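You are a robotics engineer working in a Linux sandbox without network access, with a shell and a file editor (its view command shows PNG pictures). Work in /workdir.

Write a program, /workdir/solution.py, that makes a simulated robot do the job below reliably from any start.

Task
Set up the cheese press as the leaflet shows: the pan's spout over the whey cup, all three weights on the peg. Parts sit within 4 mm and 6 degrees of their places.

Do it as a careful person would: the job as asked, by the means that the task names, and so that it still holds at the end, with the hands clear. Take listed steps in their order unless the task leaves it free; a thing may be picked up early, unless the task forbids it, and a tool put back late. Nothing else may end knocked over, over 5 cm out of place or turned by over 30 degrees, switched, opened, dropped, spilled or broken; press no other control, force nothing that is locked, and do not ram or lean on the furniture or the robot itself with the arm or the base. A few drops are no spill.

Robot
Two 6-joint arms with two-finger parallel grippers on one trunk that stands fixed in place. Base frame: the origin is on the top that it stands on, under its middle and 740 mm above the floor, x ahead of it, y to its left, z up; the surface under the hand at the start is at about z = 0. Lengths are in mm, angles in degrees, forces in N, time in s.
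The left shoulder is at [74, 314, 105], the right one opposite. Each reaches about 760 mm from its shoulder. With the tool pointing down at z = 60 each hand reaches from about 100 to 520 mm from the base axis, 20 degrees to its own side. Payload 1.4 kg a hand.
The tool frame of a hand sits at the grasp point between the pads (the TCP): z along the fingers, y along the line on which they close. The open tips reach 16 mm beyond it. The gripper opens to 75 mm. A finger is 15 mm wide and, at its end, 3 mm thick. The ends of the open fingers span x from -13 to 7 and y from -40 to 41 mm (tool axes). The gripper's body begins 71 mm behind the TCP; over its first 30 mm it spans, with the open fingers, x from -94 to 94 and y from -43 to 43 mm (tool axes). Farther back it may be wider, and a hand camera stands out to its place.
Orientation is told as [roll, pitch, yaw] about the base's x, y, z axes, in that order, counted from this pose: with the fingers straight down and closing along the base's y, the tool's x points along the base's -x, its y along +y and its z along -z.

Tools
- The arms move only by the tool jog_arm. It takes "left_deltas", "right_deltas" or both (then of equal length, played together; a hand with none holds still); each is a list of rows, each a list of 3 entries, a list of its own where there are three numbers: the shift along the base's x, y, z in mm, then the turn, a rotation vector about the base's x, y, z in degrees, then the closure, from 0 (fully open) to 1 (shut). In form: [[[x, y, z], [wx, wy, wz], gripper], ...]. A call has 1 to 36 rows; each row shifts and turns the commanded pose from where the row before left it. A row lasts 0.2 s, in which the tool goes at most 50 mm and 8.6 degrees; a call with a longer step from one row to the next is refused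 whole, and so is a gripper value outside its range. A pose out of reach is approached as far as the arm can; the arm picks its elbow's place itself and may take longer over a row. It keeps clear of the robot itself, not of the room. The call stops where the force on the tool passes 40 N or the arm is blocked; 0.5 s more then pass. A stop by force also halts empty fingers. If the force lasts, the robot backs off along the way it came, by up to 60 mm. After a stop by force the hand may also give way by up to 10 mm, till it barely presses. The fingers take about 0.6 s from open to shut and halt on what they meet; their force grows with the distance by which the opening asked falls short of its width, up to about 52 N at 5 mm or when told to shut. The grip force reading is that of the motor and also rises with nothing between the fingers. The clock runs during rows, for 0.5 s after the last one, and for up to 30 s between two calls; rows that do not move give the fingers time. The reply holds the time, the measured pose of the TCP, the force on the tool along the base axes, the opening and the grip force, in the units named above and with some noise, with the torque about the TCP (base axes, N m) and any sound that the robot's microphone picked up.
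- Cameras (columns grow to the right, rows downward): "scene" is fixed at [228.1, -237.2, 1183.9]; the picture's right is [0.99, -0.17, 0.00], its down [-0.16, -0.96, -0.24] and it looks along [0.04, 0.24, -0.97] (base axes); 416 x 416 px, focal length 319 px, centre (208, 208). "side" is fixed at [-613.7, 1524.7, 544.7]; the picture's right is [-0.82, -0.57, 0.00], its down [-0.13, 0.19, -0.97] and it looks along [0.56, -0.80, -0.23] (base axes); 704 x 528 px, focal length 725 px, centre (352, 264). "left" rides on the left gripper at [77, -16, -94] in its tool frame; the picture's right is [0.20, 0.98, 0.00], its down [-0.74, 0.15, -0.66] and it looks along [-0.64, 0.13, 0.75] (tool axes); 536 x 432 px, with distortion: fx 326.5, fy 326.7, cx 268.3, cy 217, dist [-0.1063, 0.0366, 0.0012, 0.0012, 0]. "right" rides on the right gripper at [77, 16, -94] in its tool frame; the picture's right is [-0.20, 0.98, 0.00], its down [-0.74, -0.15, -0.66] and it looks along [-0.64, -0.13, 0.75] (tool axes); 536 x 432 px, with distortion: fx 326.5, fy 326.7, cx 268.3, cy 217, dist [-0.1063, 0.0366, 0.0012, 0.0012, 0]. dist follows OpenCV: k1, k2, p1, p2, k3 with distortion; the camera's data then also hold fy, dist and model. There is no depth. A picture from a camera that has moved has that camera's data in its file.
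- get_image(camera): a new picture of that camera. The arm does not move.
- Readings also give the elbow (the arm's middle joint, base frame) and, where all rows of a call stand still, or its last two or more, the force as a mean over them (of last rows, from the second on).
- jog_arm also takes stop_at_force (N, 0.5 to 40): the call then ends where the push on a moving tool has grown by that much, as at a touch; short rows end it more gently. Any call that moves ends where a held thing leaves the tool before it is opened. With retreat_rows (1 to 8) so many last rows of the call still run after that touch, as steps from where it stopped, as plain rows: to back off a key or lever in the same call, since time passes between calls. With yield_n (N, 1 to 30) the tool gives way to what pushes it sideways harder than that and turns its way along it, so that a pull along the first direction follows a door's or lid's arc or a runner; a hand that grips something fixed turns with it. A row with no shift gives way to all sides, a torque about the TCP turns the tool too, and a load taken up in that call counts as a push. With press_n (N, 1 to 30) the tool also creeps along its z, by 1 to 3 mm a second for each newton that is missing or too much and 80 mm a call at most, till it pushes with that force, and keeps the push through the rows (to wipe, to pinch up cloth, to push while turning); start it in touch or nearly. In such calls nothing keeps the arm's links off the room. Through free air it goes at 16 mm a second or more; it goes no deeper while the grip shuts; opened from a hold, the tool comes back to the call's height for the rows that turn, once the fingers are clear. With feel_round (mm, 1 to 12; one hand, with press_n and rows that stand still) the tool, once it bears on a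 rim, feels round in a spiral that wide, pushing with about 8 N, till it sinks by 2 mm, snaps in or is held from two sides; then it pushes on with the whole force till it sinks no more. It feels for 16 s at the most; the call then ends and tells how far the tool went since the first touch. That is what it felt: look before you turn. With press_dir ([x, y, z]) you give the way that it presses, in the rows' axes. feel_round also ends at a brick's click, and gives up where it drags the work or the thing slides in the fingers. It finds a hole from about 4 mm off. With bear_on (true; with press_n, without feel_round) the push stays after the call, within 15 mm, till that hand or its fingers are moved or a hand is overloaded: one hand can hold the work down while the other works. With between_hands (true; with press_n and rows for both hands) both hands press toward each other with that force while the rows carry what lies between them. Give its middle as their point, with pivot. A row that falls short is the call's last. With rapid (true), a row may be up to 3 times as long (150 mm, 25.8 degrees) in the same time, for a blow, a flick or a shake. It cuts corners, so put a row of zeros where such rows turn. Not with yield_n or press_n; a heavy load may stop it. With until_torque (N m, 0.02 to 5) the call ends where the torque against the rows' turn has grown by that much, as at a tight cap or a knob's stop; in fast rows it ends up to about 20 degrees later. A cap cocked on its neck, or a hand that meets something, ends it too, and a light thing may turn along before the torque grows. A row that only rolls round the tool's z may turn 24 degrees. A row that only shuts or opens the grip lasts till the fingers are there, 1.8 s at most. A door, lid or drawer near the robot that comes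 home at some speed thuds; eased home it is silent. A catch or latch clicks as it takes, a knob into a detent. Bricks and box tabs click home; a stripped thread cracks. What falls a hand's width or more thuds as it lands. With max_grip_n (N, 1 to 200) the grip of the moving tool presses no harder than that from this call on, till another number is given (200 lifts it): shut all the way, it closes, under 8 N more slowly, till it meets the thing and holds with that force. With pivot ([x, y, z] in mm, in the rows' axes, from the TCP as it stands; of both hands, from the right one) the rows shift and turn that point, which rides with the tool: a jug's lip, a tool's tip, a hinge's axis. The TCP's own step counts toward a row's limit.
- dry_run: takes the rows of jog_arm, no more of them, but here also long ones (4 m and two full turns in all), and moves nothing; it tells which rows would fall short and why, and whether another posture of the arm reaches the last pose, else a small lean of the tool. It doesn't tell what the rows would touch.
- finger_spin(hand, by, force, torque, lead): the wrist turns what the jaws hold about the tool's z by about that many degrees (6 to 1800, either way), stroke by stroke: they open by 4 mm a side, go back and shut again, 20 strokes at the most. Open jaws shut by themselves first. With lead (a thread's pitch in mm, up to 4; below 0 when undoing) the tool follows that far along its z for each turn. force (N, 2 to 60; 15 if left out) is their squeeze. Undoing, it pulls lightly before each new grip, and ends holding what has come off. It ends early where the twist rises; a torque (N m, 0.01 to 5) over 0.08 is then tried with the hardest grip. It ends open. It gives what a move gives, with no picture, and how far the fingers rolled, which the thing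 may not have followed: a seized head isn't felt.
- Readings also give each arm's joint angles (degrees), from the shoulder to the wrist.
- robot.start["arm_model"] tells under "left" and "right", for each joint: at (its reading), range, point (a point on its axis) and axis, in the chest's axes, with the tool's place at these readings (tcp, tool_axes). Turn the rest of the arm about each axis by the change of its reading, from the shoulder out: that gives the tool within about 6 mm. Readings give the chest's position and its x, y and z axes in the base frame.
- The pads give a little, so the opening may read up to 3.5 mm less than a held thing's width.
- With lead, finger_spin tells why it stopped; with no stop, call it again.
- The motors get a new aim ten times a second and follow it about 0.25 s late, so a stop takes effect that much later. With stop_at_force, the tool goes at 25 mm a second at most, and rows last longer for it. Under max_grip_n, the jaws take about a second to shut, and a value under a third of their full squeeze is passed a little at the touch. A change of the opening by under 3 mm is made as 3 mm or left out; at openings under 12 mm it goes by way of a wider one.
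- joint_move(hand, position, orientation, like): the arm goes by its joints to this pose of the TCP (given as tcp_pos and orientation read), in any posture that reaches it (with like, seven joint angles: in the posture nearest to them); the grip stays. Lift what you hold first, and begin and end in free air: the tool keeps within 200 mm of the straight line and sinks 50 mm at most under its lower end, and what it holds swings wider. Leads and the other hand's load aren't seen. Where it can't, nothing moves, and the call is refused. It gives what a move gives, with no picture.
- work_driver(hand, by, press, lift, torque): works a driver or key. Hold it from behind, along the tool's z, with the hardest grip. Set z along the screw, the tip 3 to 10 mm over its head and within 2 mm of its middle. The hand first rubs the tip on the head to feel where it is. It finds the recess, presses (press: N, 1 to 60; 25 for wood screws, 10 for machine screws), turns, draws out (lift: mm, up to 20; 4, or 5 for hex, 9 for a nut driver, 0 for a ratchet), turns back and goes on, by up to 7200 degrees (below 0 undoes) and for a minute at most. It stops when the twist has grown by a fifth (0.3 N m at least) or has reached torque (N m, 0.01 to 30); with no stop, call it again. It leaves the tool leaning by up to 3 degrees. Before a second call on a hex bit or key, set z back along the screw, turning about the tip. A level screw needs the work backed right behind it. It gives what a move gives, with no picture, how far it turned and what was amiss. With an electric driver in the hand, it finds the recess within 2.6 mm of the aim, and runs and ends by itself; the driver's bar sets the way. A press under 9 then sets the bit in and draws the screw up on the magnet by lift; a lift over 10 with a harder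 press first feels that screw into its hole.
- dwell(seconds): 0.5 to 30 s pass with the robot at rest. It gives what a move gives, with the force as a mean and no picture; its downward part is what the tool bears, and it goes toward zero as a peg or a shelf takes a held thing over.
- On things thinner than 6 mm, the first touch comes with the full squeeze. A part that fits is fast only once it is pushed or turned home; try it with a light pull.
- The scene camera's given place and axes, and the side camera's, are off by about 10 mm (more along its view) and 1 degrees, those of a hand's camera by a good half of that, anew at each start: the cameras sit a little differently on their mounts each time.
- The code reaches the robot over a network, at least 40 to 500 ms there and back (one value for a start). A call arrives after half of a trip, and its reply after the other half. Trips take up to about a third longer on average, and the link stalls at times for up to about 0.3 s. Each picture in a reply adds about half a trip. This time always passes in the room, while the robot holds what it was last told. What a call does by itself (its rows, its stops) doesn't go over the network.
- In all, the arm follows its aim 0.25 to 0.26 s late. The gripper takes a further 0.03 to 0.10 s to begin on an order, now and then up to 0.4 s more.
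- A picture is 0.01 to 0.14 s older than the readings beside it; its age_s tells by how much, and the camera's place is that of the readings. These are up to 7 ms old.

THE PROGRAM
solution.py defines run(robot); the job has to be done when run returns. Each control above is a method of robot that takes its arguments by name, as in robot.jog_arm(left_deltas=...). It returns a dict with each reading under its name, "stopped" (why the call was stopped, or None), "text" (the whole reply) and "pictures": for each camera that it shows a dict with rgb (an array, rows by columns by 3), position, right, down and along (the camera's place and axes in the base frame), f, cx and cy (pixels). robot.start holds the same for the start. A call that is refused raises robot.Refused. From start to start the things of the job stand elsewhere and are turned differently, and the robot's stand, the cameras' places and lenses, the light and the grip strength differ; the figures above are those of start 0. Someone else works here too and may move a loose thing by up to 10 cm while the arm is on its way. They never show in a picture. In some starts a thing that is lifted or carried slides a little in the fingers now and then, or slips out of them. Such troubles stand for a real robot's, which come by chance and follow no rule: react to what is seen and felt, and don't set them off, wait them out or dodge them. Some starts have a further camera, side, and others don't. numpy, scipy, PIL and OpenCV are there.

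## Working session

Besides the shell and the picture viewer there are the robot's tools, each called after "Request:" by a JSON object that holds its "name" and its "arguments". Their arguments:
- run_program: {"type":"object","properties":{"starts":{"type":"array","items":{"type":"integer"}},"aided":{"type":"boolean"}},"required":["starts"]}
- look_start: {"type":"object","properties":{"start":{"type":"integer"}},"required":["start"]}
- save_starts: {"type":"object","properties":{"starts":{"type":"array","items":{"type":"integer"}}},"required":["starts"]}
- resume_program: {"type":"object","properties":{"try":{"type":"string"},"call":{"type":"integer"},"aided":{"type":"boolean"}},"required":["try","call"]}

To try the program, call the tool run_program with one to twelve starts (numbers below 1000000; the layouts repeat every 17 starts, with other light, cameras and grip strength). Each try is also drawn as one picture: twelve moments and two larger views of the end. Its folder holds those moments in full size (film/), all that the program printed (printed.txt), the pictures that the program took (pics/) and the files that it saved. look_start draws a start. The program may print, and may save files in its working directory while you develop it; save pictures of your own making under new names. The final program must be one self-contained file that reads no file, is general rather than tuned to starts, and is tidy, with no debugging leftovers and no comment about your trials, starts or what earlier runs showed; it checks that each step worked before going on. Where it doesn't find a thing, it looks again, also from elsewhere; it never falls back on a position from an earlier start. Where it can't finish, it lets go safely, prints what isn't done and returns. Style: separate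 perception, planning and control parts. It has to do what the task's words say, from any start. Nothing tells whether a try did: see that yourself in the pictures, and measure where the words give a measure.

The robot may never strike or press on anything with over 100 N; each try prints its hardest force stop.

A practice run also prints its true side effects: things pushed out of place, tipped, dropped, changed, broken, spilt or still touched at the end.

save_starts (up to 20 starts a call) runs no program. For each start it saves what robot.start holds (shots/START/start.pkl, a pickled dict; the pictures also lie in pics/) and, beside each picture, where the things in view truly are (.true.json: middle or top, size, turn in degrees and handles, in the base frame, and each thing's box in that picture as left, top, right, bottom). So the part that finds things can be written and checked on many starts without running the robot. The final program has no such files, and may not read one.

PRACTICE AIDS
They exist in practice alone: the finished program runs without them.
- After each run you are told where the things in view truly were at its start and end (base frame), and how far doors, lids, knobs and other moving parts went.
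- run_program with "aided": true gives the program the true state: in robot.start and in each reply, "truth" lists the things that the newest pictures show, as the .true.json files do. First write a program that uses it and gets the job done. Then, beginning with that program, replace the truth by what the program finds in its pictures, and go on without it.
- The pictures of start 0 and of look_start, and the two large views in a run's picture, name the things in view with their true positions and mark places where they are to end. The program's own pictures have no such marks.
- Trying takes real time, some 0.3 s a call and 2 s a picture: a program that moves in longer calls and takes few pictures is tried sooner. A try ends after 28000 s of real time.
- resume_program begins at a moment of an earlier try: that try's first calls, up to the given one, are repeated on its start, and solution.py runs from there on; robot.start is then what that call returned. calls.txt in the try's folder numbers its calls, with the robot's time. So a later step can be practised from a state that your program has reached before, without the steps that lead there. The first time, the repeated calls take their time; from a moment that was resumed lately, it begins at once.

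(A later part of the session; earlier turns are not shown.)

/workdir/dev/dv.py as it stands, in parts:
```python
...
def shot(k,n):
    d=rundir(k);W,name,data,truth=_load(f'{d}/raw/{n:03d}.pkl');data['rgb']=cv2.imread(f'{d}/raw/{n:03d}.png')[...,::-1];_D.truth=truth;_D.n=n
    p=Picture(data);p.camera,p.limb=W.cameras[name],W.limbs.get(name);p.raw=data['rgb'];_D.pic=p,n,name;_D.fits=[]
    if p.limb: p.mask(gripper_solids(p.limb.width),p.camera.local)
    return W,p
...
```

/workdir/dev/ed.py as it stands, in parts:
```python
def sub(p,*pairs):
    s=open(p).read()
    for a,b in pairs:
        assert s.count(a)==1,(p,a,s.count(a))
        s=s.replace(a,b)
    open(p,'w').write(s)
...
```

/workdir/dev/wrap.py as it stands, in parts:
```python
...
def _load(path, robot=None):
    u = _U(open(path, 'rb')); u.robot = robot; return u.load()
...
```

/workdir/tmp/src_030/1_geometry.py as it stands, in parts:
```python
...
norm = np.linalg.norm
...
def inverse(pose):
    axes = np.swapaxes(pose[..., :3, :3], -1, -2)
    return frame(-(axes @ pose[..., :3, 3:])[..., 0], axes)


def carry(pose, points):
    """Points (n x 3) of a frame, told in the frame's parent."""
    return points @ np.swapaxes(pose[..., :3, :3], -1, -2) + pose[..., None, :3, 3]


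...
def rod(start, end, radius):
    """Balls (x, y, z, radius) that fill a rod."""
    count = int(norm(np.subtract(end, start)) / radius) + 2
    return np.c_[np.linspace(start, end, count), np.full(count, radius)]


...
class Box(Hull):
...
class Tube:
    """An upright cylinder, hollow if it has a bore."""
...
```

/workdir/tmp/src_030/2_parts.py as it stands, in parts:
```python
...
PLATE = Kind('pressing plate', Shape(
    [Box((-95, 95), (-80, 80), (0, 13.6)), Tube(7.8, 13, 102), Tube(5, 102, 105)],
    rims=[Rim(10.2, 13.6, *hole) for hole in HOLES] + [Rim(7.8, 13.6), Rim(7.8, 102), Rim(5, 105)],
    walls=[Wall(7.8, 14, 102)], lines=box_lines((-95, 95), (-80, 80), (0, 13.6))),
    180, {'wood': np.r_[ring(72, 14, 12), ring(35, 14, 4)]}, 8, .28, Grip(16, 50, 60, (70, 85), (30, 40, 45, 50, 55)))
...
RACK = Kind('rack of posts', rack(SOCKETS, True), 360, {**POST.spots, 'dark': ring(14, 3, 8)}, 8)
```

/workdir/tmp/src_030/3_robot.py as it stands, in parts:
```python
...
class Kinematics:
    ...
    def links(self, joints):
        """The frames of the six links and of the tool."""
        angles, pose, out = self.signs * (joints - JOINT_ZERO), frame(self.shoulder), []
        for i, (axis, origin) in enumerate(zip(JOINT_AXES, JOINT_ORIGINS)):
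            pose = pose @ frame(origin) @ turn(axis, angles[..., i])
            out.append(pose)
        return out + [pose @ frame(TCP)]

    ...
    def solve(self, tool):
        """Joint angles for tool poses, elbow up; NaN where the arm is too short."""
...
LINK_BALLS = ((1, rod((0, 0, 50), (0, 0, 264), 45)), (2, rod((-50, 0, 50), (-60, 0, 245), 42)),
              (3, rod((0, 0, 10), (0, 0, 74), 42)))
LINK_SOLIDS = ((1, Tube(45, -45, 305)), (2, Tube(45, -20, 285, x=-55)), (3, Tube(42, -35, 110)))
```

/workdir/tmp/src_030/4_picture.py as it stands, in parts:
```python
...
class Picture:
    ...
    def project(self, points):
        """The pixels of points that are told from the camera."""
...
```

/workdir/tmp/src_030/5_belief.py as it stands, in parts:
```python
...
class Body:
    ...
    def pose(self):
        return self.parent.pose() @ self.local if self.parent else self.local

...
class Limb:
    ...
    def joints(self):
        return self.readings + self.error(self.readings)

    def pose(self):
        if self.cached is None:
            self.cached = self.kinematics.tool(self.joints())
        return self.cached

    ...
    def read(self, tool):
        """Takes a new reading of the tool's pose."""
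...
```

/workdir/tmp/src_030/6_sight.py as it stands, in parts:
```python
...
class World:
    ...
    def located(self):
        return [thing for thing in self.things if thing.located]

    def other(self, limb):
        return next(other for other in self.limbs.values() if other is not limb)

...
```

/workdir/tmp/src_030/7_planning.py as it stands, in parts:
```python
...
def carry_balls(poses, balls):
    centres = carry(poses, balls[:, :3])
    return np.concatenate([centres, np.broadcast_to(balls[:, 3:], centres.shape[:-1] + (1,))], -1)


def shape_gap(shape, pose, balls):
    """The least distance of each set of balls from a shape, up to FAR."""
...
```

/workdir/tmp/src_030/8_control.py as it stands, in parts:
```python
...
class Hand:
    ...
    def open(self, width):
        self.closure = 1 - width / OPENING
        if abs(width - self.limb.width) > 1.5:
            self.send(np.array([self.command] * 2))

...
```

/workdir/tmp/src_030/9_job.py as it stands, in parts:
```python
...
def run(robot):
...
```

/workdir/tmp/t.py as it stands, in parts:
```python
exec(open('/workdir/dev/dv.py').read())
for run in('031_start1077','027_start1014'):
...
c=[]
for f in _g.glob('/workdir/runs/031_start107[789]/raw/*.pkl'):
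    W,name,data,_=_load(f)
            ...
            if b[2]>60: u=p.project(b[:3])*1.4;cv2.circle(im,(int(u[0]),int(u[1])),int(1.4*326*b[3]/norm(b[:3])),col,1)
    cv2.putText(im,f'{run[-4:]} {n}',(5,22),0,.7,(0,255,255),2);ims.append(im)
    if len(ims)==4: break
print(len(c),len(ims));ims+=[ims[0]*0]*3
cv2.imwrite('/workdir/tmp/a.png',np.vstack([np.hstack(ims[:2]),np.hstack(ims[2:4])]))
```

```bash
cd /workdir && cat src/7_planning.py
```

```text
# ======================================================================================
# Planning: grasps, viewpoints and routes, all in the arms' true joint angles
# ======================================================================================

BOARD = 8
FAR = 60
APPROACH = 65
RETREAT = 45
HOVER = 11
ARMS_APART = 40
PARKED = 125

# Zones to keep out of: the far side of the table with the leaflet and the basin, and the robot's own stand.
LEAFLET = Shape([Hull([(x, y, z) for x, z in ((508, 0), (760, 0), (640, 270), (760, 270)) for y in (-300, 300)])])
BASIN = Shape([Box((497, 760), (-660, -180), (0, 90))])
POLE = Shape([Tube(50, 0, 900)])
COLUMNS = [Shape([Tube(50, 0, 150, x=60, y=y), Box((20, 100), (y - 105, y + 105), (0, 20))]) for y in (300, -300)]


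class Trouble(Exception):
    """A step can't go on as it was planned."""


class OutOfReach(Trouble):
    """A move was not begun, as the arm would not get there."""


def carry_balls(poses, balls):
    centres = carry(poses, balls[:, :3])
    return np.concatenate([centres, np.broadcast_to(balls[:, 3:], centres.shape[:-1] + (1,))], -1)


def shape_gap(shape, pose, balls):
    """The least distance of each set of balls from a shape, up to FAR."""
    local = carry(inverse(pose), balls[..., :3])
    beyond = np.maximum(np.abs(local - shape.middle) - shape.half, 0)
    near = (beyond ** 2).sum(-1) < (FAR + balls[..., 3]) ** 2
    gaps = np.full(near.shape, float(FAR))
    gaps[near] = shape.distance(local[near]) - balls[..., 3][near]
    return gaps.min(-1)


def arm_balls(limb, joints, width):
    """The balls of the gripper (fingers first) and those of the links, at each of the joint angles."""
    links = limb.kinematics.links(joints)
    gripper = carry_balls(links[-1], np.r_[finger_balls(width), palm_balls(limb.camera.local)])
    return gripper, np.concatenate([carry_balls(links[i], balls) for i, balls in LINK_BALLS], -2), links


class Space:
    """The room as one arm finds it: with its load, with or without the other arm.

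    While a thing's place is not known, the floor is raised to that thing's height.
    """

    def __init__(self, world, limb, width=None, ignore=(), loaded=True, other_at=None):
        self.limb, self.solve = limb, limb.kinematics.solve
        self.width = limb.width if width is None else width
        self.held = world.held_by(limb) if loaded else None
        self.obstacles = [(shape, np.eye(4)) for shape in (LEAFLET, BASIN, POLE)]
        self.obstacles += [(thing.shape, thing.pose()) for thing in world.located()
                           if thing not in ignore and thing.parent is not limb]
        astray = [thing for thing in world.things if thing.in_doubt or not thing.located]
        self.floor = max([2 * thing.shape.half[2] + BOARD for thing in astray], default=0)
        self.others = None
        if other_at is not None:
            other = world.other(limb)
            gripper, links, _ = arm_balls(other, np.reshape(other_at, (-1, 6)), other.width)
            self.others = np.concatenate([gripper[:, ::3], links], 1).reshape(-1, 4)

    def leeway(self, joints):
        """How far the joints are from their stops."""
        readings = joints - self.limb.errors[0]
        return np.nan_to_num(np.minimum(readings - JOINT_LOW, JOINT_HIGH - readings).min(-1), nan=-99)

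    def gaps(self, joints):
        """The least distance to each obstacle, at each of the joint angles."""
        hand, arm, links = arm_balls(self.limb, joints, self.width)
        lows = hand[..., 2] - hand[..., 3] - BOARD * (np.arange(hand.shape[1]) >= FINGER_BALLS)
        if self.held:
            load = carry_balls(links[-1] @ self.held.local, self.held.shape.balls())
            hand, lows = np.concatenate([hand, load], 1), np.c_[lows, load[..., 2] - load[..., 3]]
        whole = np.concatenate([hand, arm], 1)
        upper_arm = LINK_SOLIDS[0][1].distance(carry(inverse(links[1]), hand[..., :3])) - hand[..., 3]
        gaps = [lows.min(1) - self.floor, upper_arm.min(1) - 8]
        gaps += [shape_gap(column, np.eye(4), hand) - 8 for column in COLUMNS]
        gaps += [shape_gap(shape, pose, whole) for shape, pose in self.obstacles]
        if self.others is not None:
            distance, index = KDTree(self.others[:, :3]).query(whole[..., :3], distance_upper_bound=190)
            gaps.append((distance - np.r_[self.others[:, 3], 0][index] - whole[..., 3] - ARMS_APART).min(1))
        return np.minimum(np.array(gaps).T, FAR)

    def rate(self, stations, least=1.5, comfort=20):
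        """How good each column of tool poses is for the arm; minus infinity where it won't do."""
        joints = self.solve(stations)
        leeway, value = self.leeway(joints).min(0), np.full(stations.shape[1], -np.inf)
        able = leeway > 3
        if able.any():
            joints = joints[:, able]
            gaps = np.min([self.gaps(station) for station in joints], axis=0)
            crowding = (np.maximum(1 - gaps / comfort, 0) ** 2).sum(1)
            twisting = ((joints[0, :, 4] - 90) / 70) ** 2 + (joints[0, :, 5] / 170) ** 2
            stretching = np.maximum(1 - (joints[..., 2].min(0) - JOINT_LOW[2]) / 25, 0)
            worth = np.minimum(leeway[able], 10) / 10 - crowding - twisting - stretching
            value[able] = np.where(gaps.min(1) > least, worth, -np.inf)
        return value


def hand_pose(place, heading, lean):
    """The tool facing a heading, its fingers leaning forward from straight down."""
    return frame(place) @ turn('z', heading) @ turn('y', -np.asarray(lean)) @ FINGERS_DOWN


def beside_shoulder(limb, swing, grasp=None):
    """A pose of rest, facing away from the shoulder, with any load upright. The swing counts outward."""
    heading, back = swing * limb.kinematics.side, np.interp(swing, (60, PARKED), (0, 1))
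    spoke = frame(limb.kinematics.shoulder * (1, 1, 0)) @ turn('z', heading)
    if grasp is None:
        return spoke @ hand_pose((210 + 80 * back, 0, 215 - 15 * back), 0, 25 - 10 * back)
    upright = turn('z', 90 - bearing(grasp[:3, 1])) @ grasp
    return spoke @ frame((300, 0, 110 + grasp[2, 3]), upright[:3, :3])


def grasps_of(kind, limb):
    """Tool poses in the part's frame, by manner of grip and by heading, and their worth."""
    grip = kind.grip
    height, lean, aside = mesh(grip.heights, grip.leans, grip.aside).T
    grasps = turn('z', grip.headings) @ hand_pose(np.c_[0 * aside, aside, height], 0, lean)[:, None]
    way_in = grasps @ shift(z=-np.array([0, 15, 30]))[:, None, None]
    finger_gap, palm_gap = (shape_gap(kind.shape, np.eye(4), carry_balls(way_in, balls)).min(0)
                            for balls in (finger_balls(grip.opening), palm_balls(limb.camera.local)))
    worth = -(.004 * lean + .002 * (height - grip.heights[0]))[:, None] - np.maximum(1 - palm_gap / 14, 0)
    worth[(finger_gap <= 0) | (palm_gap <= 6)] = -np.inf
    usable = np.isfinite(worth).any(1)
    return grasps[usable], worth[usable]


def rate_picks(world, limb, thing, pose, grasps, lift):
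    """How well each grasp takes the thing from a pose; grasps like one that has failed count less."""
    tools = pose @ grasps.reshape(-1, 4, 4)
    stations = np.array([tools, tools @ shift(z=-APPROACH / 2), tools @ shift(z=-APPROACH), shift(z=lift) @ tools])
    space = Space(world, limb, thing.kind.grip.opening, [thing], loaded=False)
    values = space.rate(stations)
    for tool in thing.spoilt:
        values -= 1.5 * np.exp(-(norm((tools - tool) * (60, 60, 60, 1), axis=(1, 2)) / 40) ** 2)
    return values.reshape(grasps.shape[:-2])


def standoff(goal, entry):
    """The height over its goal to which a thing is carried before it is lined up."""
    return max(entry + HOVER + 4, 68 - goal[2, 3])


def rate_places(world, limb, thing, goal, grasps, entry, least=1.5):
    """How well each grasp lowers the thing on to its goal and draws back from it."""
    flat = grasps.reshape(-1, 4, 4)
    stations = [goal @ shift(z=height) @ flat for height in (0, entry / 2, standoff(goal, entry))]
    stations = np.array(stations + [goal @ flat @ shift(z=-RETREAT)])
    space = Space(world, limb, release_width(thing.kind), [thing], loaded=False)
    return space.rate(stations, least).reshape(grasps.shape[:-2])


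def release_width(kind):
    return min(kind.grip.width + 16, OPENING)


def pair_up(kind, picks, places):
    """The worth of each grasp at the pick, given the best way in which it can be put down."""
    if kind.period == 0:
        places = places.max(1, keepdims=True)
    elif kind.period == 180:
        places = np.maximum(places, np.roll(places, places.shape[1] // 2, 1))
    return picks + places


Move = namedtuple('Move', 'value limb grasp goal entry')
Load = namedtuple('Load', 'shape local')
Ways = namedtuple('Ways', 'grasps worth picks places')


def plan_move(world, thing, lift, goal, entry, favour=None):
    """The best arm and grasp to take a thing to its goal, or to a stopover from which it gets there."""
    kind, pose, arms = thing.kind, thing.pose(), {}
    for limb in world.limbs.values():
        grasps, worth = grasps_of(kind, limb)
        picks = rate_picks(world, limb, thing, pose, grasps, lift) + worth
        if limb is favour:
            away = (pose @ grasps @ shift(z=-APPROACH) - limb.pose()) * (60, 60, 60, 1)
            picks -= norm(away, axis=(2, 3)) / 150 - .5
        arms[limb] = Ways(grasps, worth, picks, rate_places(world, limb, thing, goal, grasps, entry))

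    def moves_of(limb, places, goal, entry):
        """The best move for each manner of grip, best first."""
        values = pair_up(kind, arms[limb].picks, places)
        return ranked(Move(row.max(), limb, grasps[row.argmax()], goal, entry)
                      for grasps, row in zip(arms[limb].grasps, values))

    def first_open(moves):
        return next((move for move in ranked(moves)[:5]
                     if can_carry(world, thing, move, shift(z=lift) @ pose @ move.grasp)), None)

    direct = [move for limb, ways in arms.items() for move in moves_of(limb, ways.places, goal, entry)[:3]]
    best = first_open(direct)
    if best and best.value > -1:
        return best
    takers = [limb for limb, ways in arms.items() if np.isfinite(ways.picks).any()]
    finishers = {limb: ways for limb, ways in arms.items() if np.isfinite(ways.places).any()}
    relays = []
    for stop in stopovers(world, thing) if takers and finishers else ():
        onward = max(pair_up(kind, rate_picks(world, limb, thing, stop, ways.grasps, lift) + ways.worth,
                             ways.places).max() for limb, ways in finishers.items())
        for limb in takers if onward - 1.2 > (best.value if best else -np.inf) else ():
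            places = rate_places(world, limb, thing, stop, arms[limb].grasps, BOARD)
            relays += [move._replace(value=min(move.value, onward) - 1.2)
                       for move in moves_of(limb, places, stop, BOARD)[:1]]
    moves = ranked(filter(None, (best, first_open(relays)))) or ranked(direct + relays)
    if not moves:
        raise Trouble(f'no grasp takes the {kind.name} to its place')
    return moves[0]


def ranked(moves):
    return sorted((move for move in moves if np.isfinite(move.value)), key=lambda move: -move.value)


def can_carry(world, thing, move, start):
    """Whether a route leads from the start, a pose of the tool, to over the move's goal."""
    space = Space(world, move.limb, thing.kind.grip.width, [thing], loaded=False)
    space.held = Load(thing.shape, inverse(move.grasp))
    try:
        turned = plan_placing(world, move.limb, thing, move.grasp, move.goal, move.entry)
        end = move.goal @ shift(z=standoff(move.goal, move.entry)) @ turned @ move.grasp
        plan_route(space, *space.solve(np.array([start, end])), world.random)
    except Trouble:
        return False
    return True


def stopovers(world, thing):
    """Poses at which the thing can be set down to be gripped anew: on the bare table, or where others stood."""
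    if thing.kind is POST:
        return []
    turns = turn('z', np.arange(0, thing.kind.period or 1, 45))
    obstacles = [(other.shape, other.pose()) for other in world.located() if other is not thing]
    obstacles += [(shape, np.eye(4)) for shape in [LEAFLET, BASIN, POLE] + COLUMNS]

    def choose(places, count):
        poses = (frame(places)[:, None] @ turns).reshape(-1, 4, 4)
        balls, chosen = carry_balls(poses, thing.shape.balls()), []
        room = np.min([shape_gap(shape, pose, balls) for shape, pose in obstacles], axis=0)
        overhang = KDTree(places[:, :2]).query(balls[..., :2])[0].max(1)
        for i in np.argsort(overhang - room + norm(poses[:, :2, 3] - (280, 0), axis=1) / 10):
            apart = (norm((poses[i] - pose) * (100, 100, 0, 1)) > 60 for pose in chosen)
            if len(chosen) < count and room[i] > 20 and all(apart):
                chosen.append(poses[i])
        return chosen

    vacated = np.array([place for place, radius in world.vacated if radius >= thing.shape.half[1]])
    return [pose for places in (world.bare_places, vacated) if len(places)
            for pose in choose(places, 6 + 2 * len(turns))]


def plan_placing(world, limb, thing, grasp, goal, entry):
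    """The turn of the thing on its goal, as far as the part allows one, that suits the arm best."""
    turns = turn('z', np.arange(0, 360, thing.kind.period or 5))
    values = rate_places(world, limb, thing, goal, turns @ grasp, entry, -1.5)
    if not np.isfinite(values.max()):
        raise Trouble(f'the {thing.kind.name} lies badly in the hand')
    return turns[values.argmax()]


def plan_stopover(world, thing):
    """A good place to put the held thing down, or else where it was taken from."""
    limb, grasp = thing.parent, inverse(thing.local)
    grasps = turn('z', np.arange(0, 360, thing.kind.period or 10)) @ grasp
    moves = ranked(Move(rate_places(world, limb, thing, stop, grasps, BOARD, -1.5).max() + world.random.uniform(0, 1.5),
                        limb, grasp, stop, BOARD) for stop in stopovers(world, thing))
    return next((move.goal for move in moves[:8] if can_carry(world, thing, move, limb.pose())), thing.home)


def plan_rest(world, limb, swings):
    """Joint angles beside the shoulder at which the arm is clear; earlier swings are preferred.

    The hand rises with the floor, and an empty one leans forward if its wrist is near the stop.
    """
    space = Space(world, limb, other_at=world.other(limb).joints())
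    poses = np.array([beside_shoulder(limb, swing, space.held and inverse(space.held.local)) for swing in swings])
    if space.held:
        poses = shift(z=max(space.floor - 80, 0)) @ poses
    else:
        poses = shift(z=max(space.floor - 135, 0)) @ np.concatenate([poses, poses @ turn('y', -20)])
    values = space.rate(poses[None], 10, 50) - .1 * np.arange(len(poses))
    if not np.isfinite(values.max()):
        raise OutOfReach('no place to rest')
    return space.solve(poses[values.argmax()])


def spread(doubt):
    """The greatest standard deviation sideways."""
    return np.sqrt(np.linalg.eigvalsh(doubt[:2, :2])[-1])


def plan_views(world, limb, points, other_at, least=25, unlike=(), distance=230, doubt=None, steep=.45):
    """Joint angles, best first, from which the hand's camera sees the points.

    Views are preferred that are steep enough (a sine), unlike earlier ones, and across the doubt about a place.
    """
    space, target = Space(world, limb, OPENING, other_at=other_at), points.mean(0)
    joints = world.random.uniform((-70, -45, 34, -82, 28, -112), (85, 75, 140, 82, 152, 112), (120000, 6))
    joints = np.r_[[limb.joints()], joints + limb.errors[0]]
    tools = limb.kinematics.tool(joints)
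    cameras = tools @ limb.camera.local
    seen, offset = carry(inverse(cameras), target[None])[:, 0], cameras[:, :3, 3] - target
    aside, far = norm(seen[:, :2] / np.maximum(seen[:, 2:], 1) - (0, -.25), axis=1), norm(offset, axis=1)
    value = -np.abs(far - distance) / 300 - aside - 2 * np.maximum(steep - offset[:, 2] / far, 0)
    value -= norm(joints - limb.joints(), axis=1) / 400
    for earlier in unlike:
        value += np.minimum(norm(joints - earlier, axis=1), 70) / 70
    if doubt is not None:
        left = (offset[:, :2] ** 2).sum(1) / (offset @ np.linalg.inv(doubt) * offset).sum(1)
        value -= 1.5 * np.sqrt(left) / spread(doubt)
    framing = np.flatnonzero((aside < .5) & (tools[:, 2, 3] > 70) & (tools[:, 2, 2] < -.2))
    views = []
    for batch in np.array_split(framing[np.argsort(-value[framing])], len(framing) // 200 + 1):
        rating = space.rate(tools[None, batch], least, least + 15)
        for i, rated in list(zip(batch[rating > -np.inf], rating[rating > -np.inf]))[:25]:
            share = world.share_seen(limb, tools[i], points)
            views += [(value[i] + .3 * rated + 2.5 * share, i)] * int(share > .15)
        if len(views) >= 15:
            break
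    return [joints[i] for _, i in sorted(views, reverse=True)]


def plan_route(space, start, goal, random, wanted=28):
    """Joint angles through which straight joint moves lead from start to goal, keeping their distance."""
    tool, ends = space.limb.kinematics.tool, np.array([start, goal])
    end_places, end_gaps = tool(ends)[:, :3, 3], space.gaps(ends)
    end_gaps = np.minimum(end_gaps, np.maximum(end_gaps.min(1, keepdims=True), 4))
    slant = max(10, tilt(tool(ends) @ space.held.local).max() + 3) if space.held else 0

    def passable(joints):
        tools = tool(joints)
        ramps = end_gaps - 1.5 + .3 * norm(tools[:, None, :3, 3] - end_places, axis=2, keepdims=True)
        level = tilt(tools @ space.held.local) < slant if space.held else True
        return (space.gaps(joints) > np.minimum(ramps.min(1), gap)).all(1) & level

    def advance(a, b):
        """Gives b if the way there is clear, and else a point well short of the obstacle."""
        steps = np.linspace(a, b, int(norm(b - a) / 2) + 2)
        for first in range(1, len(steps), 16):
            free = passable(steps[first:first + 16])
            if not free.all():
                return steps[int(.7 * (first + free.argmin() - 1))]
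        return b

    for gap in wanted * np.array([1, .6, .3]):
        if advance(start, goal) is goal:
            return ends
        vias = via_points(space, ends, random)
        route = grow_trees(ends, vias[passable(vias)], advance)
        if route:
            return straighten(route, advance)
    raise OutOfReach('no route')


def effort(step):
    """The length of a joint move, in which the wrist counts less."""
    return norm(step * (1, 1, 1, .5, .4, .4), axis=-1)


def via_points(space, ends, random, count=400):
    """Joint angles above and around the direct way, with the load upright; mostly the nearer ones first."""
    kinematics = space.limb.kinematics
    share = np.clip(random.uniform(-.3, 1.3, (count, 1)), 0, 1)
    tools = kinematics.tool(ends[0] + share * (ends[1] - ends[0]))
    radial, size = bearing(tools[:, :3, 3] - kinematics.shoulder), random.uniform(.1, 1, count)
    moves = turn('z', radial) @ shift(*(size * random.uniform((-300, -130, -20), (70, 130, 300), (count, 3)).T))
    if space.held:
        grip = space.held.local
        axes = turn('z', bearing((tools @ grip)[:, :3, 1]) - 90 + size * random.normal(0, 25, count)) @ inverse(grip)
    else:
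        axes = turn('z', radial) @ turn('y', -size * random.uniform(-15, 45, count)) @ turn('z', -radial) @ tools
    joints = space.solve(frame(tools[:, :3, 3] + moves[:, :3, 3], axes[:, :3, :3]))
    joints = np.r_[ends[1:], joints[space.leeway(joints) > 3]]
    detour = effort(joints - ends[:, None]).sum(0)
    return joints[np.argsort(detour + random.exponential(80, len(joints)))]


def grow_trees(ends, vias, advance):
    """Grows branches from both ends toward the via points and toward each other, until two meet."""
    trees = [[[end]] for end in ends]
    for count, target in enumerate(vias[:130]):
        grown = {}
        for side in (count % 2, 1 - count % 2):
            branch = min(trees[side], key=lambda branch: effort(branch[-1] - target))
            target = advance(branch[-1], target)
            grown[side] = branch + [target]
            trees[side].append(grown[side])
        if grown[0][-1] is grown[1][-1]:
            return grown[0] + grown[1][-2::-1]
    return None


def straighten(route, advance):
    """Leaves out the corners that a route can do without."""
    kept = [route[0]]
    while len(route) > 1:
        skip = next(i for i in range(len(route) - 1, 0, -1) if i == 1 or advance(route[0], route[i]) is route[i])
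        route = route[skip:]
        kept.append(route[0])
    return np.array(kept)
```

```bash
cd /workdir && cat > tmp/t2.py <<'EOF'
exec(open('/workdir/dev/dv.py').read())
# pictures that show the other arm's wrist
c=[]
for f in _g.glob('/workdir/runs/031_start107[789]/raw/*.pkl'):
    W,name,data,_=_load(f)
    if name=='scene': continue
    L=W.limbs[name];O=W.other(L);K=O.kinematics.links(O.joints());V=inverse(L.camera.pose())@K[3];p=carry(V,np.array([(0,0,60.)]))[0]
    if p[2]>200 and abs(p[0])<.55*p[2] and -.5*p[2]<p[1]<.0*p[2]: c.append((abs(V[:3,0]@p)/norm(p)+norm(p)/1000,f))
c.sort();ims=[];used=[]
for s,f in c:
    n=int(f[-7:-4]);run=f.split('/')[-3]
    if any(r==run and abs(n-m)<40 for r,m in used): continue
    used.append((run,n));W,p=shot(run,n);O=W.other(p.limb);K=O.kinematics.links(O.joints());V=inverse(p.camera.pose())
    im=cv2.resize(np.ascontiguousarray(p.raw[...,::-1]),None,fx=1.4,fy=1.4);im=(255*(im/255)**.6).astype(np.uint8)
    for B,col in [(carry_balls(V@K[3],LINK_BALLS[2][1]),(0,0,255)),(carry_balls(V@K[3],rod((-45,0,74),(-70,0,74),36)),(0,255,255))]:
        for b in B:
            if b[2]>60: u=p.project(b[:3])*1.4;cv2.circle(im,(int(u[0]),int(u[1])),int(1.4*326*b[3]/norm(b[:3])),col,1)
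    cv2.putText(im,f'{run[-4:]} {n}',(5,22),0,.7,(0,255,255),2);ims.append(im)
    if len(ims)==4: break
print(len(c),len(ims));ims+=[ims[0]*0]*3
cv2.imwrite('/workdir/tmp/a.png',np.vstack([np.hstack(ims[:2]),np.hstack(ims[2:4])]))
EOF
python3 tmp/t2.py; cat dev/dv.py; grep -n "LINK_BALLS\|LINK_SOLIDS" src/*.py
```

```text
6 4
"""src + wrapper helpers for loading snapshots"""
import glob as _g, os as _o
_o.environ.setdefault('OPENBLAS_NUM_THREADS','1')
for _f in sorted(_g.glob('/workdir/src/[0-9]*.py')): exec(compile(open(_f).read(),_f,'exec'))
RESUME=None;STRESS='';TRACE=[]
exec(compile(open('/workdir/dev/wrap.py').read(),'wrap','exec'))
_D.out=sys.stdout;load=_load;D=_D;flush=_flush;short=_short;err=_err
_fc=_U.find_class
_U.find_class=lambda s,m,n: globals()[n] if m.startswith('<') else pickle.Unpickler.find_class(s,m,n)
def rundir(k): return sorted(_g.glob(f'/workdir/runs/*{k}*'))[-1]
def shot(k,n):
    d=rundir(k);W,name,data,truth=_load(f'{d}/raw/{n:03d}.pkl');data['rgb']=cv2.imread(f'{d}/raw/{n:03d}.png')[...,::-1];_D.truth=truth;_D.n=n
    p=Picture(data);p.camera,p.limb=W.cameras[name],W.limbs.get(name);p.raw=data['rgb'];_D.pic=p,n,name;_D.fits=[]
    if p.limb: p.mask(gripper_solids(p.limb.width),p.camera.local)
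    return W,p
def show():
    n=_D.pic[1];os.chdir('/workdir/tmp');os.makedirs('ov',exist_ok=True);_flush();cv2.imwrite('a.png',cv2.imread(f'ov/{n:03d}.jpg'))
src/3_robot.py:120:LINK_BALLS = ((1, rod((0, 0, 50), (0, 0, 264), 45)), (2, rod((-50, 0, 50), (-60, 0, 245), 42)),
src/3_robot.py:122:LINK_SOLIDS = ((1, Tube(45, -45, 305)), (2, Tube(45, -20, 285, x=-55)), (3, Tube(42, -35, 110)))
src/5_belief.py:130:        return [(links[-1], gripper_solids(self.width), 1.5)] + [(links[i], [s], 0) for i, s in LINK_SOLIDS]
src/7_planning.py:47:    return gripper, np.concatenate([carry_balls(links[i], balls) for i, balls in LINK_BALLS], -2), links
src/7_planning.py:84:        upper_arm = LINK_SOLIDS[0][1].distance(carry(inverse(links[1]), hand[..., :3])) - hand[..., 3]
```

View /workdir/tmp/a.png

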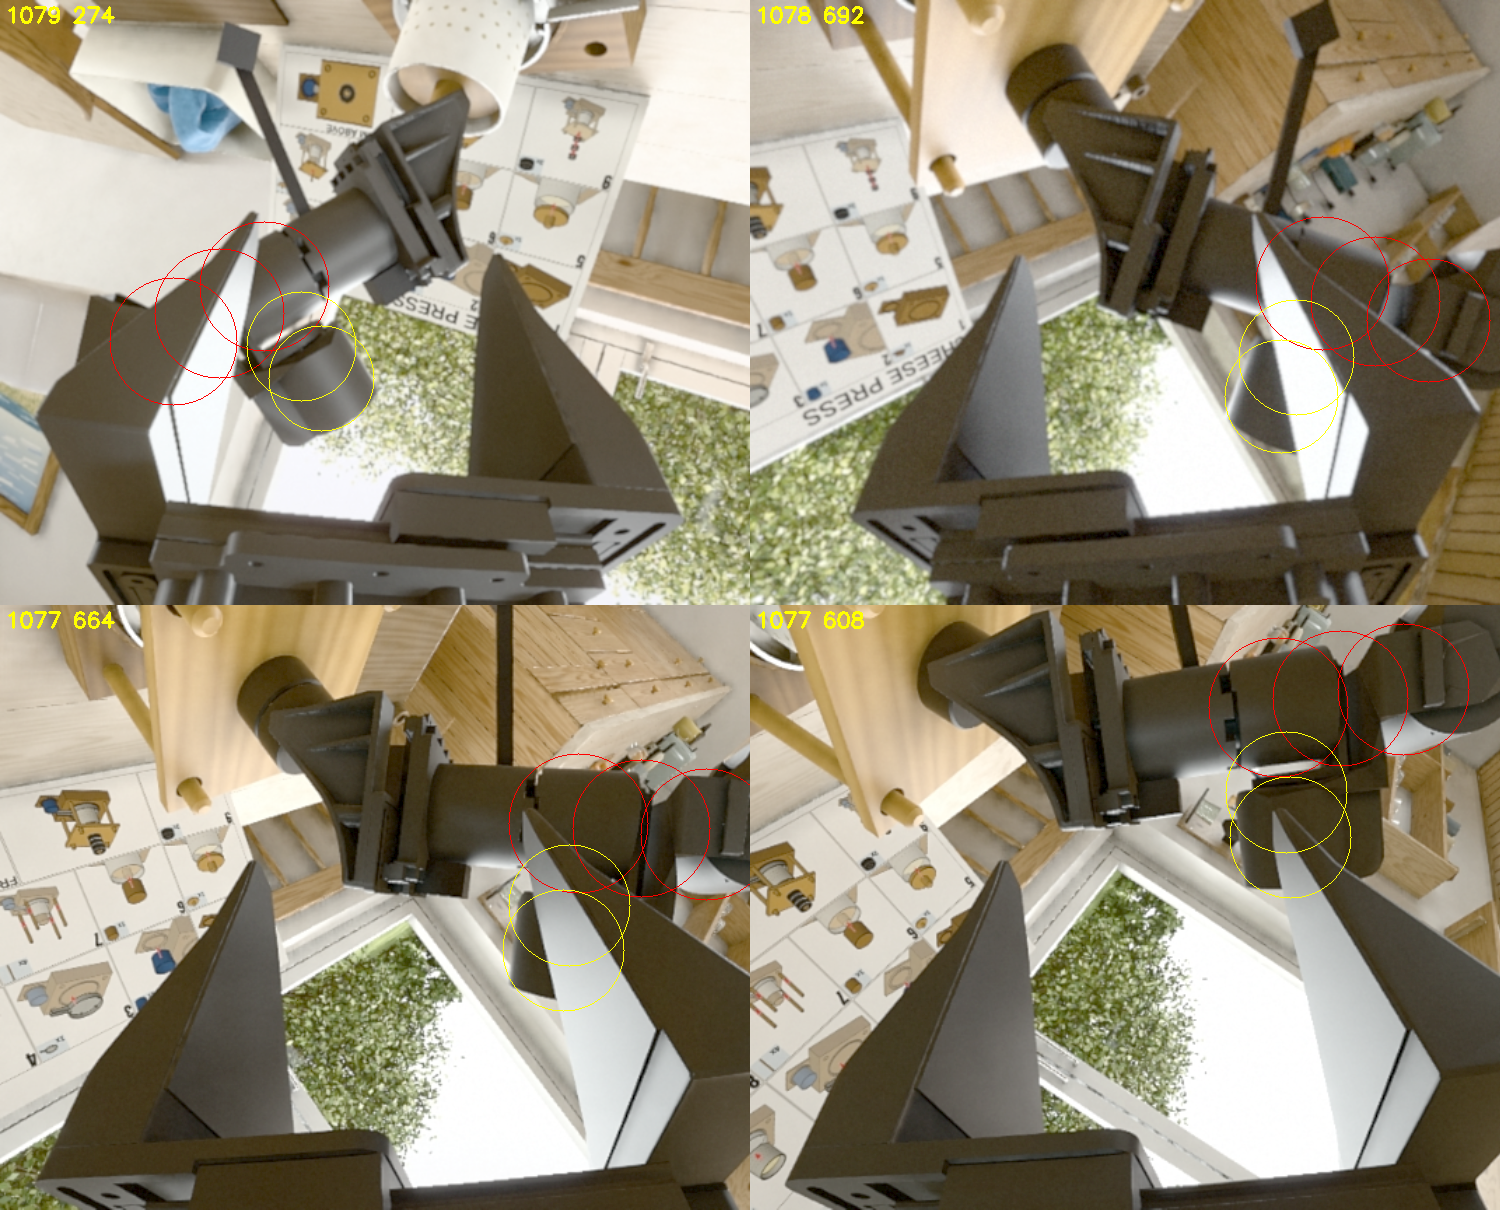

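```bash
cd /workdir && sed -n 40,50p runs/031_start1077/calls.txt; sed -n 83,90p runs/027_start1014/calls.txt; ls runs/031_start1077 | head -20; sed -n 1,200p dev/wrap.py | head -150; grep -n "def rod" -A8 src/1_geometry.py; sed -n 120,135p src/5_belief.py
```

```text
40 91.1 s jog_arm
41 91.4 s get_image
42 92.4 s dry_run
43 97.4 s jog_arm
44 98.0 s dry_run
45 102.2 s jog_arm
46 102.5 s get_image
47 103.3 s get_image
48 104.1 s dry_run
49 106.3 s jog_arm
50 106.6 s get_image
83 129.0 s jog_arm
84 129.2 s dry_run
85 131.6 s jog_arm
86 132.0 s dry_run
87 140.0 s jog_arm
88 140.1 s dry_run
89 141.8 s jog_arm
90 141.9 s get_image
calls.txt
film
film.png
out.txt
ov
pics
printed.txt
raw
sends.pkl
snap
solution.py


# ---- dev wrapper (never part of the final program) ----
import os, sys, time, pickle, traceback, json, io
np.set_printoptions(precision=1, suppress=True, linewidth=200)
cv2.setNumThreads(1)
_NAMES = {'cheese press base': BASE, 'guide post': POST, 'whey cup': CUP, 'drip pan': PAN, 'filled cheese mould': MOULD,
          'round follower': FOLLOWER, 'pusher block': BLOCK, 'pressing plate': PLATE, 'iron weight': WEIGHT}
_KINDS = [BASE, CUP, PAN, MOULD, FOLLOWER, BLOCK, POST, PLATE, WEIGHT, RACK]
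class _D: n = 0; t = 0; truth = None; fits = []; out = None; job = None; pic = None; picn = 0
def _log(*a):
    print(*a, file=_D.out, flush=True)
def _short(t): return t.kind.name.split()[-1][:3]
class _Robot:
    def __init__(s, r): s._r = r; s.Refused = r.Refused; s.start = r.start
    def __getattr__(s, name):
        f = getattr(s._r, name)
        def call(*a, **k):
            if name == 'get_image': _flush()
            rep = f(*a, **k); _D.n += 1; _D.t = rep.get('time_s', _D.t)
            _D.truth = rep.pop('truth', None) or (None if name == 'get_image' else _D.truth)
            _D.last = rep if name not in ('get_image', 'dry_run') else getattr(_D, 'last', rep)
            if name == 'dry_run':
                if 'fall short' in rep['text']: _log(f'  #{_D.n} ! ' + rep['text'][:200])
            elif name != 'get_image':
                extra = [l for l in rep['text'].split('\n') if l and not l.startswith(('left_', 'right_', 'chest', 'time_s', 'truth')) and 'joints allow' not in l and 'stops so far' not in l and not l.startswith('stopped in row')]
                if extra or rep['stopped']: _log(f'  #{_D.n} ! {rep["stopped"]} {extra}'[:400])
            return rep
        return call
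def _true(t):
    k = _NAMES[t['name']]; off = {'cheese press base': 36.5, 'drip pan': 26.5}.get(t['name'], 0)
    return frame(t['centre']) @ turn('z', t['yaw']) @ shift(-off, 0, -t['size'][2] / 2)
def _err(thing):
    c = [t for t in _D.truth or [] if _NAMES.get(t['name']) is thing.kind]
    if not c: return ''
    off = {BASE.name: 36.5, PAN.name: 26.5}.get(thing.kind.name, 0)
    mid = lambda t: carry(thing.pose(), np.array([(off, 0, t['size'][2] / 2)]))[0] - t['centre']
    t = min(c, key=lambda t: norm(mid(t))); e = mid(t)
    return f"[{e[0]:.0f},{e[1]:.0f},{e[2]:.0f}|{tilt(thing.pose()):.0f}/{t['tilt']:.0f}]"
def _flush():
    if _D.pic is None: return
    p, n, name = _D.pic; S = 1.5
    im = cv2.resize(np.ascontiguousarray(p.raw[..., ::-1]), None, fx=S, fy=S, interpolation=cv2.INTER_CUBIC)
    for t, T, good in _D.fits:
        P, D = t.visible(T)
        if not len(P): continue
        u, nn, _ = t.linearise(T, P, D); o, c = p.nearest_edges(u, nn, 1.5); w = c / (1 + (o / .9) ** 4)
        for a, b in zip(u, w):
            c = ((a + .5) * S - .5) * 16
            cv2.circle(im, (int(c[0]), int(c[1])), 14, ((0, 255, 0) if good else (255, 255, 0)) if b > .35 else (0, 0, 255), -1, cv2.LINE_AA, 4)
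    cv2.putText(im, f'{n} {name}', (4, 22), 0, .8, (0, 255, 255), 2)
    cv2.imwrite(f'ov/{n:03d}.jpg', im, [1, 88]); _D.fits = []; _D.pic = None
def _patch(cls, name):
    def deco(f):
        o = getattr(cls, name); setattr(cls, name, lambda s, *a, **k: f(o, s, *a, **k))
    return deco
@_patch(World, 'develop')
def _(o, s, name, data):
    p = o(s, name, data); p.raw = np.asarray(data['rgb']); _D.pic = p, _D.n, name
    cv2.imwrite(f'raw/{_D.n:03d}.png', p.raw[..., ::-1]); _snap(f'raw/{_D.n:03d}.pkl', (s, name, {k: v for k, v in data.items() if k != 'rgb'}, _D.truth))
    return p
@_patch(World, 'try_fit')
def _(o, s, picture, thing, *a):
    f = o(s, picture, thing, *a); e = inverse(picture.camera.pose()) @ thing.pose()
    if a and _D.tried and not outdoes(f, _D.tried[1], 30 * (thing.kind is BASE)): return f
    _D.wide = f'W{_D.tried[1].quality * 100:.0f}>' if a and _D.tried else ''
    _D.tried = (thing, f, norm((f.pose - e)[:3, 3]), s.tracker(picture, thing)); return f
@_patch(World, 'measure')
def _(o, s, picture, thing, *a, **k):
    _D.tried = None; g = o(s, picture, thing, *a, **k)
    if _D.tried:
        _, f, d, t = _D.tried; _D.fits.append((t, f.pose, g))
        _D.words.append((thing, f"{'' if g else '~'}{_short(thing)}{_D.wide}{f.quality * 100:.0f}/{f.points}d{d:.0f}"))
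    return g
_D.words = []
@_patch(World, 'observe')
def _(o, s, picture, *a, **k):
    _D.words = []; r = o(s, picture, *a, **k)
    _log(f'  #{_D.n} see {_D.pic[2][0] if _D.pic else "?"}:', ' '.join(w + _err(t) for t, w in _D.words)); return r
@_patch(World, 'find')
def _(o, s, picture, thing, *a, **k):
    r = o(s, picture, thing, *a, **k)
    _log(f'  #{_D.n} find {_short(thing)} {bool(r)} {thing.pose()[:3, 3]} {_err(thing)}')
    if r: _D.fits.append((s.tracker(picture, thing), inverse(picture.camera.pose()) @ thing.pose(), True))
    return r
@_patch(World, 'doubt_between')
def _(o, s, *a):
    r = o(s, *a); _log(f'  doubt {spread(r):.2f} z{r[2, 2] ** .5:.2f}'); return r
@_patch(World, 'find_spout')
def _(o, s, picture, pan):
    b = bearing(pan.pose()[:3, 0]); k, pan.facing_known = pan.facing_known, False; o(s, picture, pan)
    tr = [t['yaw'] for t in _D.truth or [] if t['name'] == 'drip pan']
    _log(f'  spout {pan.facing_known} {b:.1f}>{bearing(pan.pose()[:3, 0]):.1f} {tr}'); pan.facing_known |= k
@_patch(World, 'calibrate')
def _(o, s, picture):
    if picture.limb.calibrated: return
    r = o(s, picture); _log(f'  #{_D.n} calibrate {picture.limb.calibrated}', to_twist(inverse(picture.limb.told_mount) @ picture.camera.local)); return r
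@_patch(Hand, 'follow')
def _(o, s, path, pace, *a, **k):
    before = s.limb.pose()
    try: o(s, path, pace, *a, **k)
    finally:
        T = s.kinematics.tool(path[-1]); m = s.limb.pose()
        _log(f"  #{_D.n} t{_D.t:.0f} mv {s.name[0]} v{pace.shift} n{len(path)} d{norm((T - before)[:3, 3]):.0f} to{T[:3, 3].round().astype(int)} off{(m - T)[:3, 3]} {norm(to_twist(inverse(T) @ m)[3:]):.1f}deg F{np.round(_D.last[s.name + '_ft_force']).astype(int)} ")
_D.sends = []
@_patch(Hand, 'send')
def _(o, s, commands, **k):
    e = dict(h=s.name, n=_D.n, t0=_D.t, c0=s.command.copy(), q0=s.limb.readings.copy(), cs=np.array(commands), load=s.limb.load, bias=s.bias.copy(), fr=s.friction.copy(), who=[f.name for f in traceback.extract_stack()])
    o(s, commands, **k); e.update(q=s.limb.readings.copy(), t=_D.t, F=_D.last[s.name + '_ft_force'], M=_D.last[s.name + '_ft_torque']); _D.sends.append(e)
for _n in ('open', 'shut'):
    @_patch(Hand, _n)
    def _(o, s, *a, _n=_n, **k):
        r = o(s, *a, **k); _log(f"  #{_D.n} {_n} {s.name[0]} {a} -> w{s.limb.width} f{_D.last[s.name + '_finger_force']}"); return r
_D.hit = set()
def _stress(what, thing):
    """STRESS: e.g. drop.pos:.5,move.all:.2"""
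    if (what, id(thing)) in _D.hit: return False
    _D.hit.add((what, id(thing)))
    p = dict(x.split(':') for x in STRESS.split(',') if x)
    return _D.rng.random() < float(p.get(f'{what}.{_short(thing)}', p.get(what + '.all', 0)))
@_patch(Job, 'expect')
def _(o, s, limb, thing):
    if thing.held and STRESS and _stress('drop', thing):
        h = s.hands[limb]; _log('STRESS drop', _short(thing)); h.open(min(75, thing.kind.grip.width + 14)); h.wait()
        if thing.kind is not CUP: h.shut(30)
        else: limb.width = 0; h.wait = lambda: h.__dict__.pop('wait')
        if not h.holds(thing.kind.grip.width): raise Stopped('injected slip')
    return o(s, limb, thing)
Thing.in_doubt = Thing.fell = False
@_patch(Job, 'place')
def _(o, s, thing, seat):
    if STRESS and s.done and seat.parent is s.base and 'late' not in _D.hit and _stress('late', thing):
        _D.hit.add('late'); v = ring(_D.rng.uniform(40, 80), 0, 12)[_D.rng.integers(12)]; v[0] = -abs(v[0]); _log('STRESS late base', _short(thing), v)
        s.base.local = shift(*v) @ s.base.local @ turn('z', _D.rng.uniform(-15, 15))
    return o(s, thing, seat)
@_patch(Job, 'line_up')
def _(o, s, hand, thing, *a):
    if STRESS and s.done and _stress('ghost', thing): _log('STRESS ghost base', _short(thing)); raise Missing(s.base)
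    return o(s, hand, thing, *a)
@_patch(Job, 'pick')
def _(o, s, thing, seat):
    for t in (thing, s.base):
        if STRESS and not t.parent and _stress('move', t) and (t is thing or not s.done):
            v = ring(_D.rng.uniform(25, 70), 0, 12)[_D.rng.integers(12)]; _log('STRESS move', _short(t), v)
            t.local = shift(*v) @ t.local @ turn('z', _D.rng.uniform(-25, 25))
    return o(s, thing, seat)
for _n in TRACE:
    @_patch(Job, _n)
    def _(o, s, *a, _n=_n, **k):
        if _n == 'see_facing' and a[0].facing_known: return
101:def rod(start, end, radius):
102-    """Balls (x, y, z, radius) that fill a rod."""
103-    count = int(norm(np.subtract(end, start)) / radius) + 2
104-    return np.c_[np.linspace(start, end, count), np.full(count, radius)]
105-
106-
107-def between(low, high, start, step):
108-    """The part (enter, leave) of each ray start + t * step that lies between two bounds."""
109-    step = np.where(np.abs(step) < 1e-9, 1e-9, step)
        """Takes a new reading of the tool's pose."""
        readings = self.kinematics.solve(tool)
        kept = np.exp(-norm(readings - self.readings) / 60)
        wandering = slice(self.span.start + 6, self.span.start + 12)
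        self.belief.fade(wandering, kept, (1 - kept ** 2) * variance(JOINT_DRIFT))
        self.errors[1] *= kept
        self.readings, self.cached = readings, None

    def blockers(self):
        links = self.kinematics.links(self.joints())
        return [(links[-1], gripper_solids(self.width), 1.5)] + [(links[i], [s], 0) for i, s in LINK_SOLIDS]
```

```bash
cd /workdir && python3 - <<'EOF'
import sys; sys.path.insert(0,'dev')
from ed import sub
sub('src/3_robot.py',
("              (3, rod((0, 0, 10), (0, 0, 74), 42)))\nLINK_SOLIDS = ((1, Tube(45, -45, 305)), (2, Tube(45, -20, 285, x=-55)), (3, Tube(42, -35, 110)))",
 "              (3, np.r_[rod((0, 0, 10), (0, 0, 74), 42), rod((-45, 0, 69), (-70, 0, 69), 40)]))\nLINK_SOLIDS = ((1, Tube(45, -45, 305)), (2, Tube(45, -20, 285, x=-55)), (3, Tube(42, -35, 110)),\n               (3, Box((-100, -35), (-32, 32), (35, 104))))"))
EOF
tail -8 src/3_robot.py
cat > tmp/t3.py <<'EOF'
exec(open('/workdir/dev/dv.py').read())
for run,n in(('031_start1077',45),('027_start1014',87)):
    S=pickle.load(open(f'/workdir/runs/{run}/sends.pkl','rb'))
    fs=[f for f in sorted(_g.glob(f'/workdir/runs/{run}/raw/*.pkl')) if int(f[-7:-4])<n]
    W=_load(fs[-1])[0]
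    for e in S:
        if abs(e['n']-n+1)<=1:
            L=W.limbs[e['h']];cs=e['cs'];print(run,e['n'],e['h'],cs.shape,e['who'][-6:])
            J=L.kinematics.solve(cs) if cs.shape[-1]==4 else cs
            J=J+L.errors[0]
            K=L.kinematics.links(J)
            for t in W.located():
                if t.kind in(PLATE,RACK):
                    for nm,b in(('old',rod((0,0,10),(0,0,74),42)),('new',LINK_BALLS[2][1])):
                        print('  ',t.kind.name,nm,shape_gap(t.shape,t.pose(),carry_balls(K[3],b)).min().round(1))
EOF
python3 tmp/t3.py
```

```text
FINGER_BALLS = len(finger_balls(0))
LINK_BALLS = ((1, rod((0, 0, 50), (0, 0, 264), 45)), (2, rod((-50, 0, 50), (-60, 0, 245), 42)),
              (3, np.r_[rod((0, 0, 10), (0, 0, 74), 42), rod((-45, 0, 69), (-70, 0, 69), 40)]))
LINK_SOLIDS = ((1, Tube(45, -45, 305)), (2, Tube(45, -20, 285, x=-55)), (3, Tube(42, -35, 110)),
               (3, Box((-100, -35), (-32, 32), (35, 104))))


031_start1077 43 left (17, 6) ['route', '<lambda>', '_', 'follow', '<lambda>', '_']
   pressing plate old 45.1
   pressing plate new -8.5
   rack of posts old 60.0
   rack of posts new 60.0
027_start1014 85 left (40, 6) ['route', '<lambda>', '_', 'follow', '<lambda>', '_']
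   pressing plate old 49.7
   pressing plate new -8.3
   rack of posts old 60.0
   rack of posts new 60.0
```

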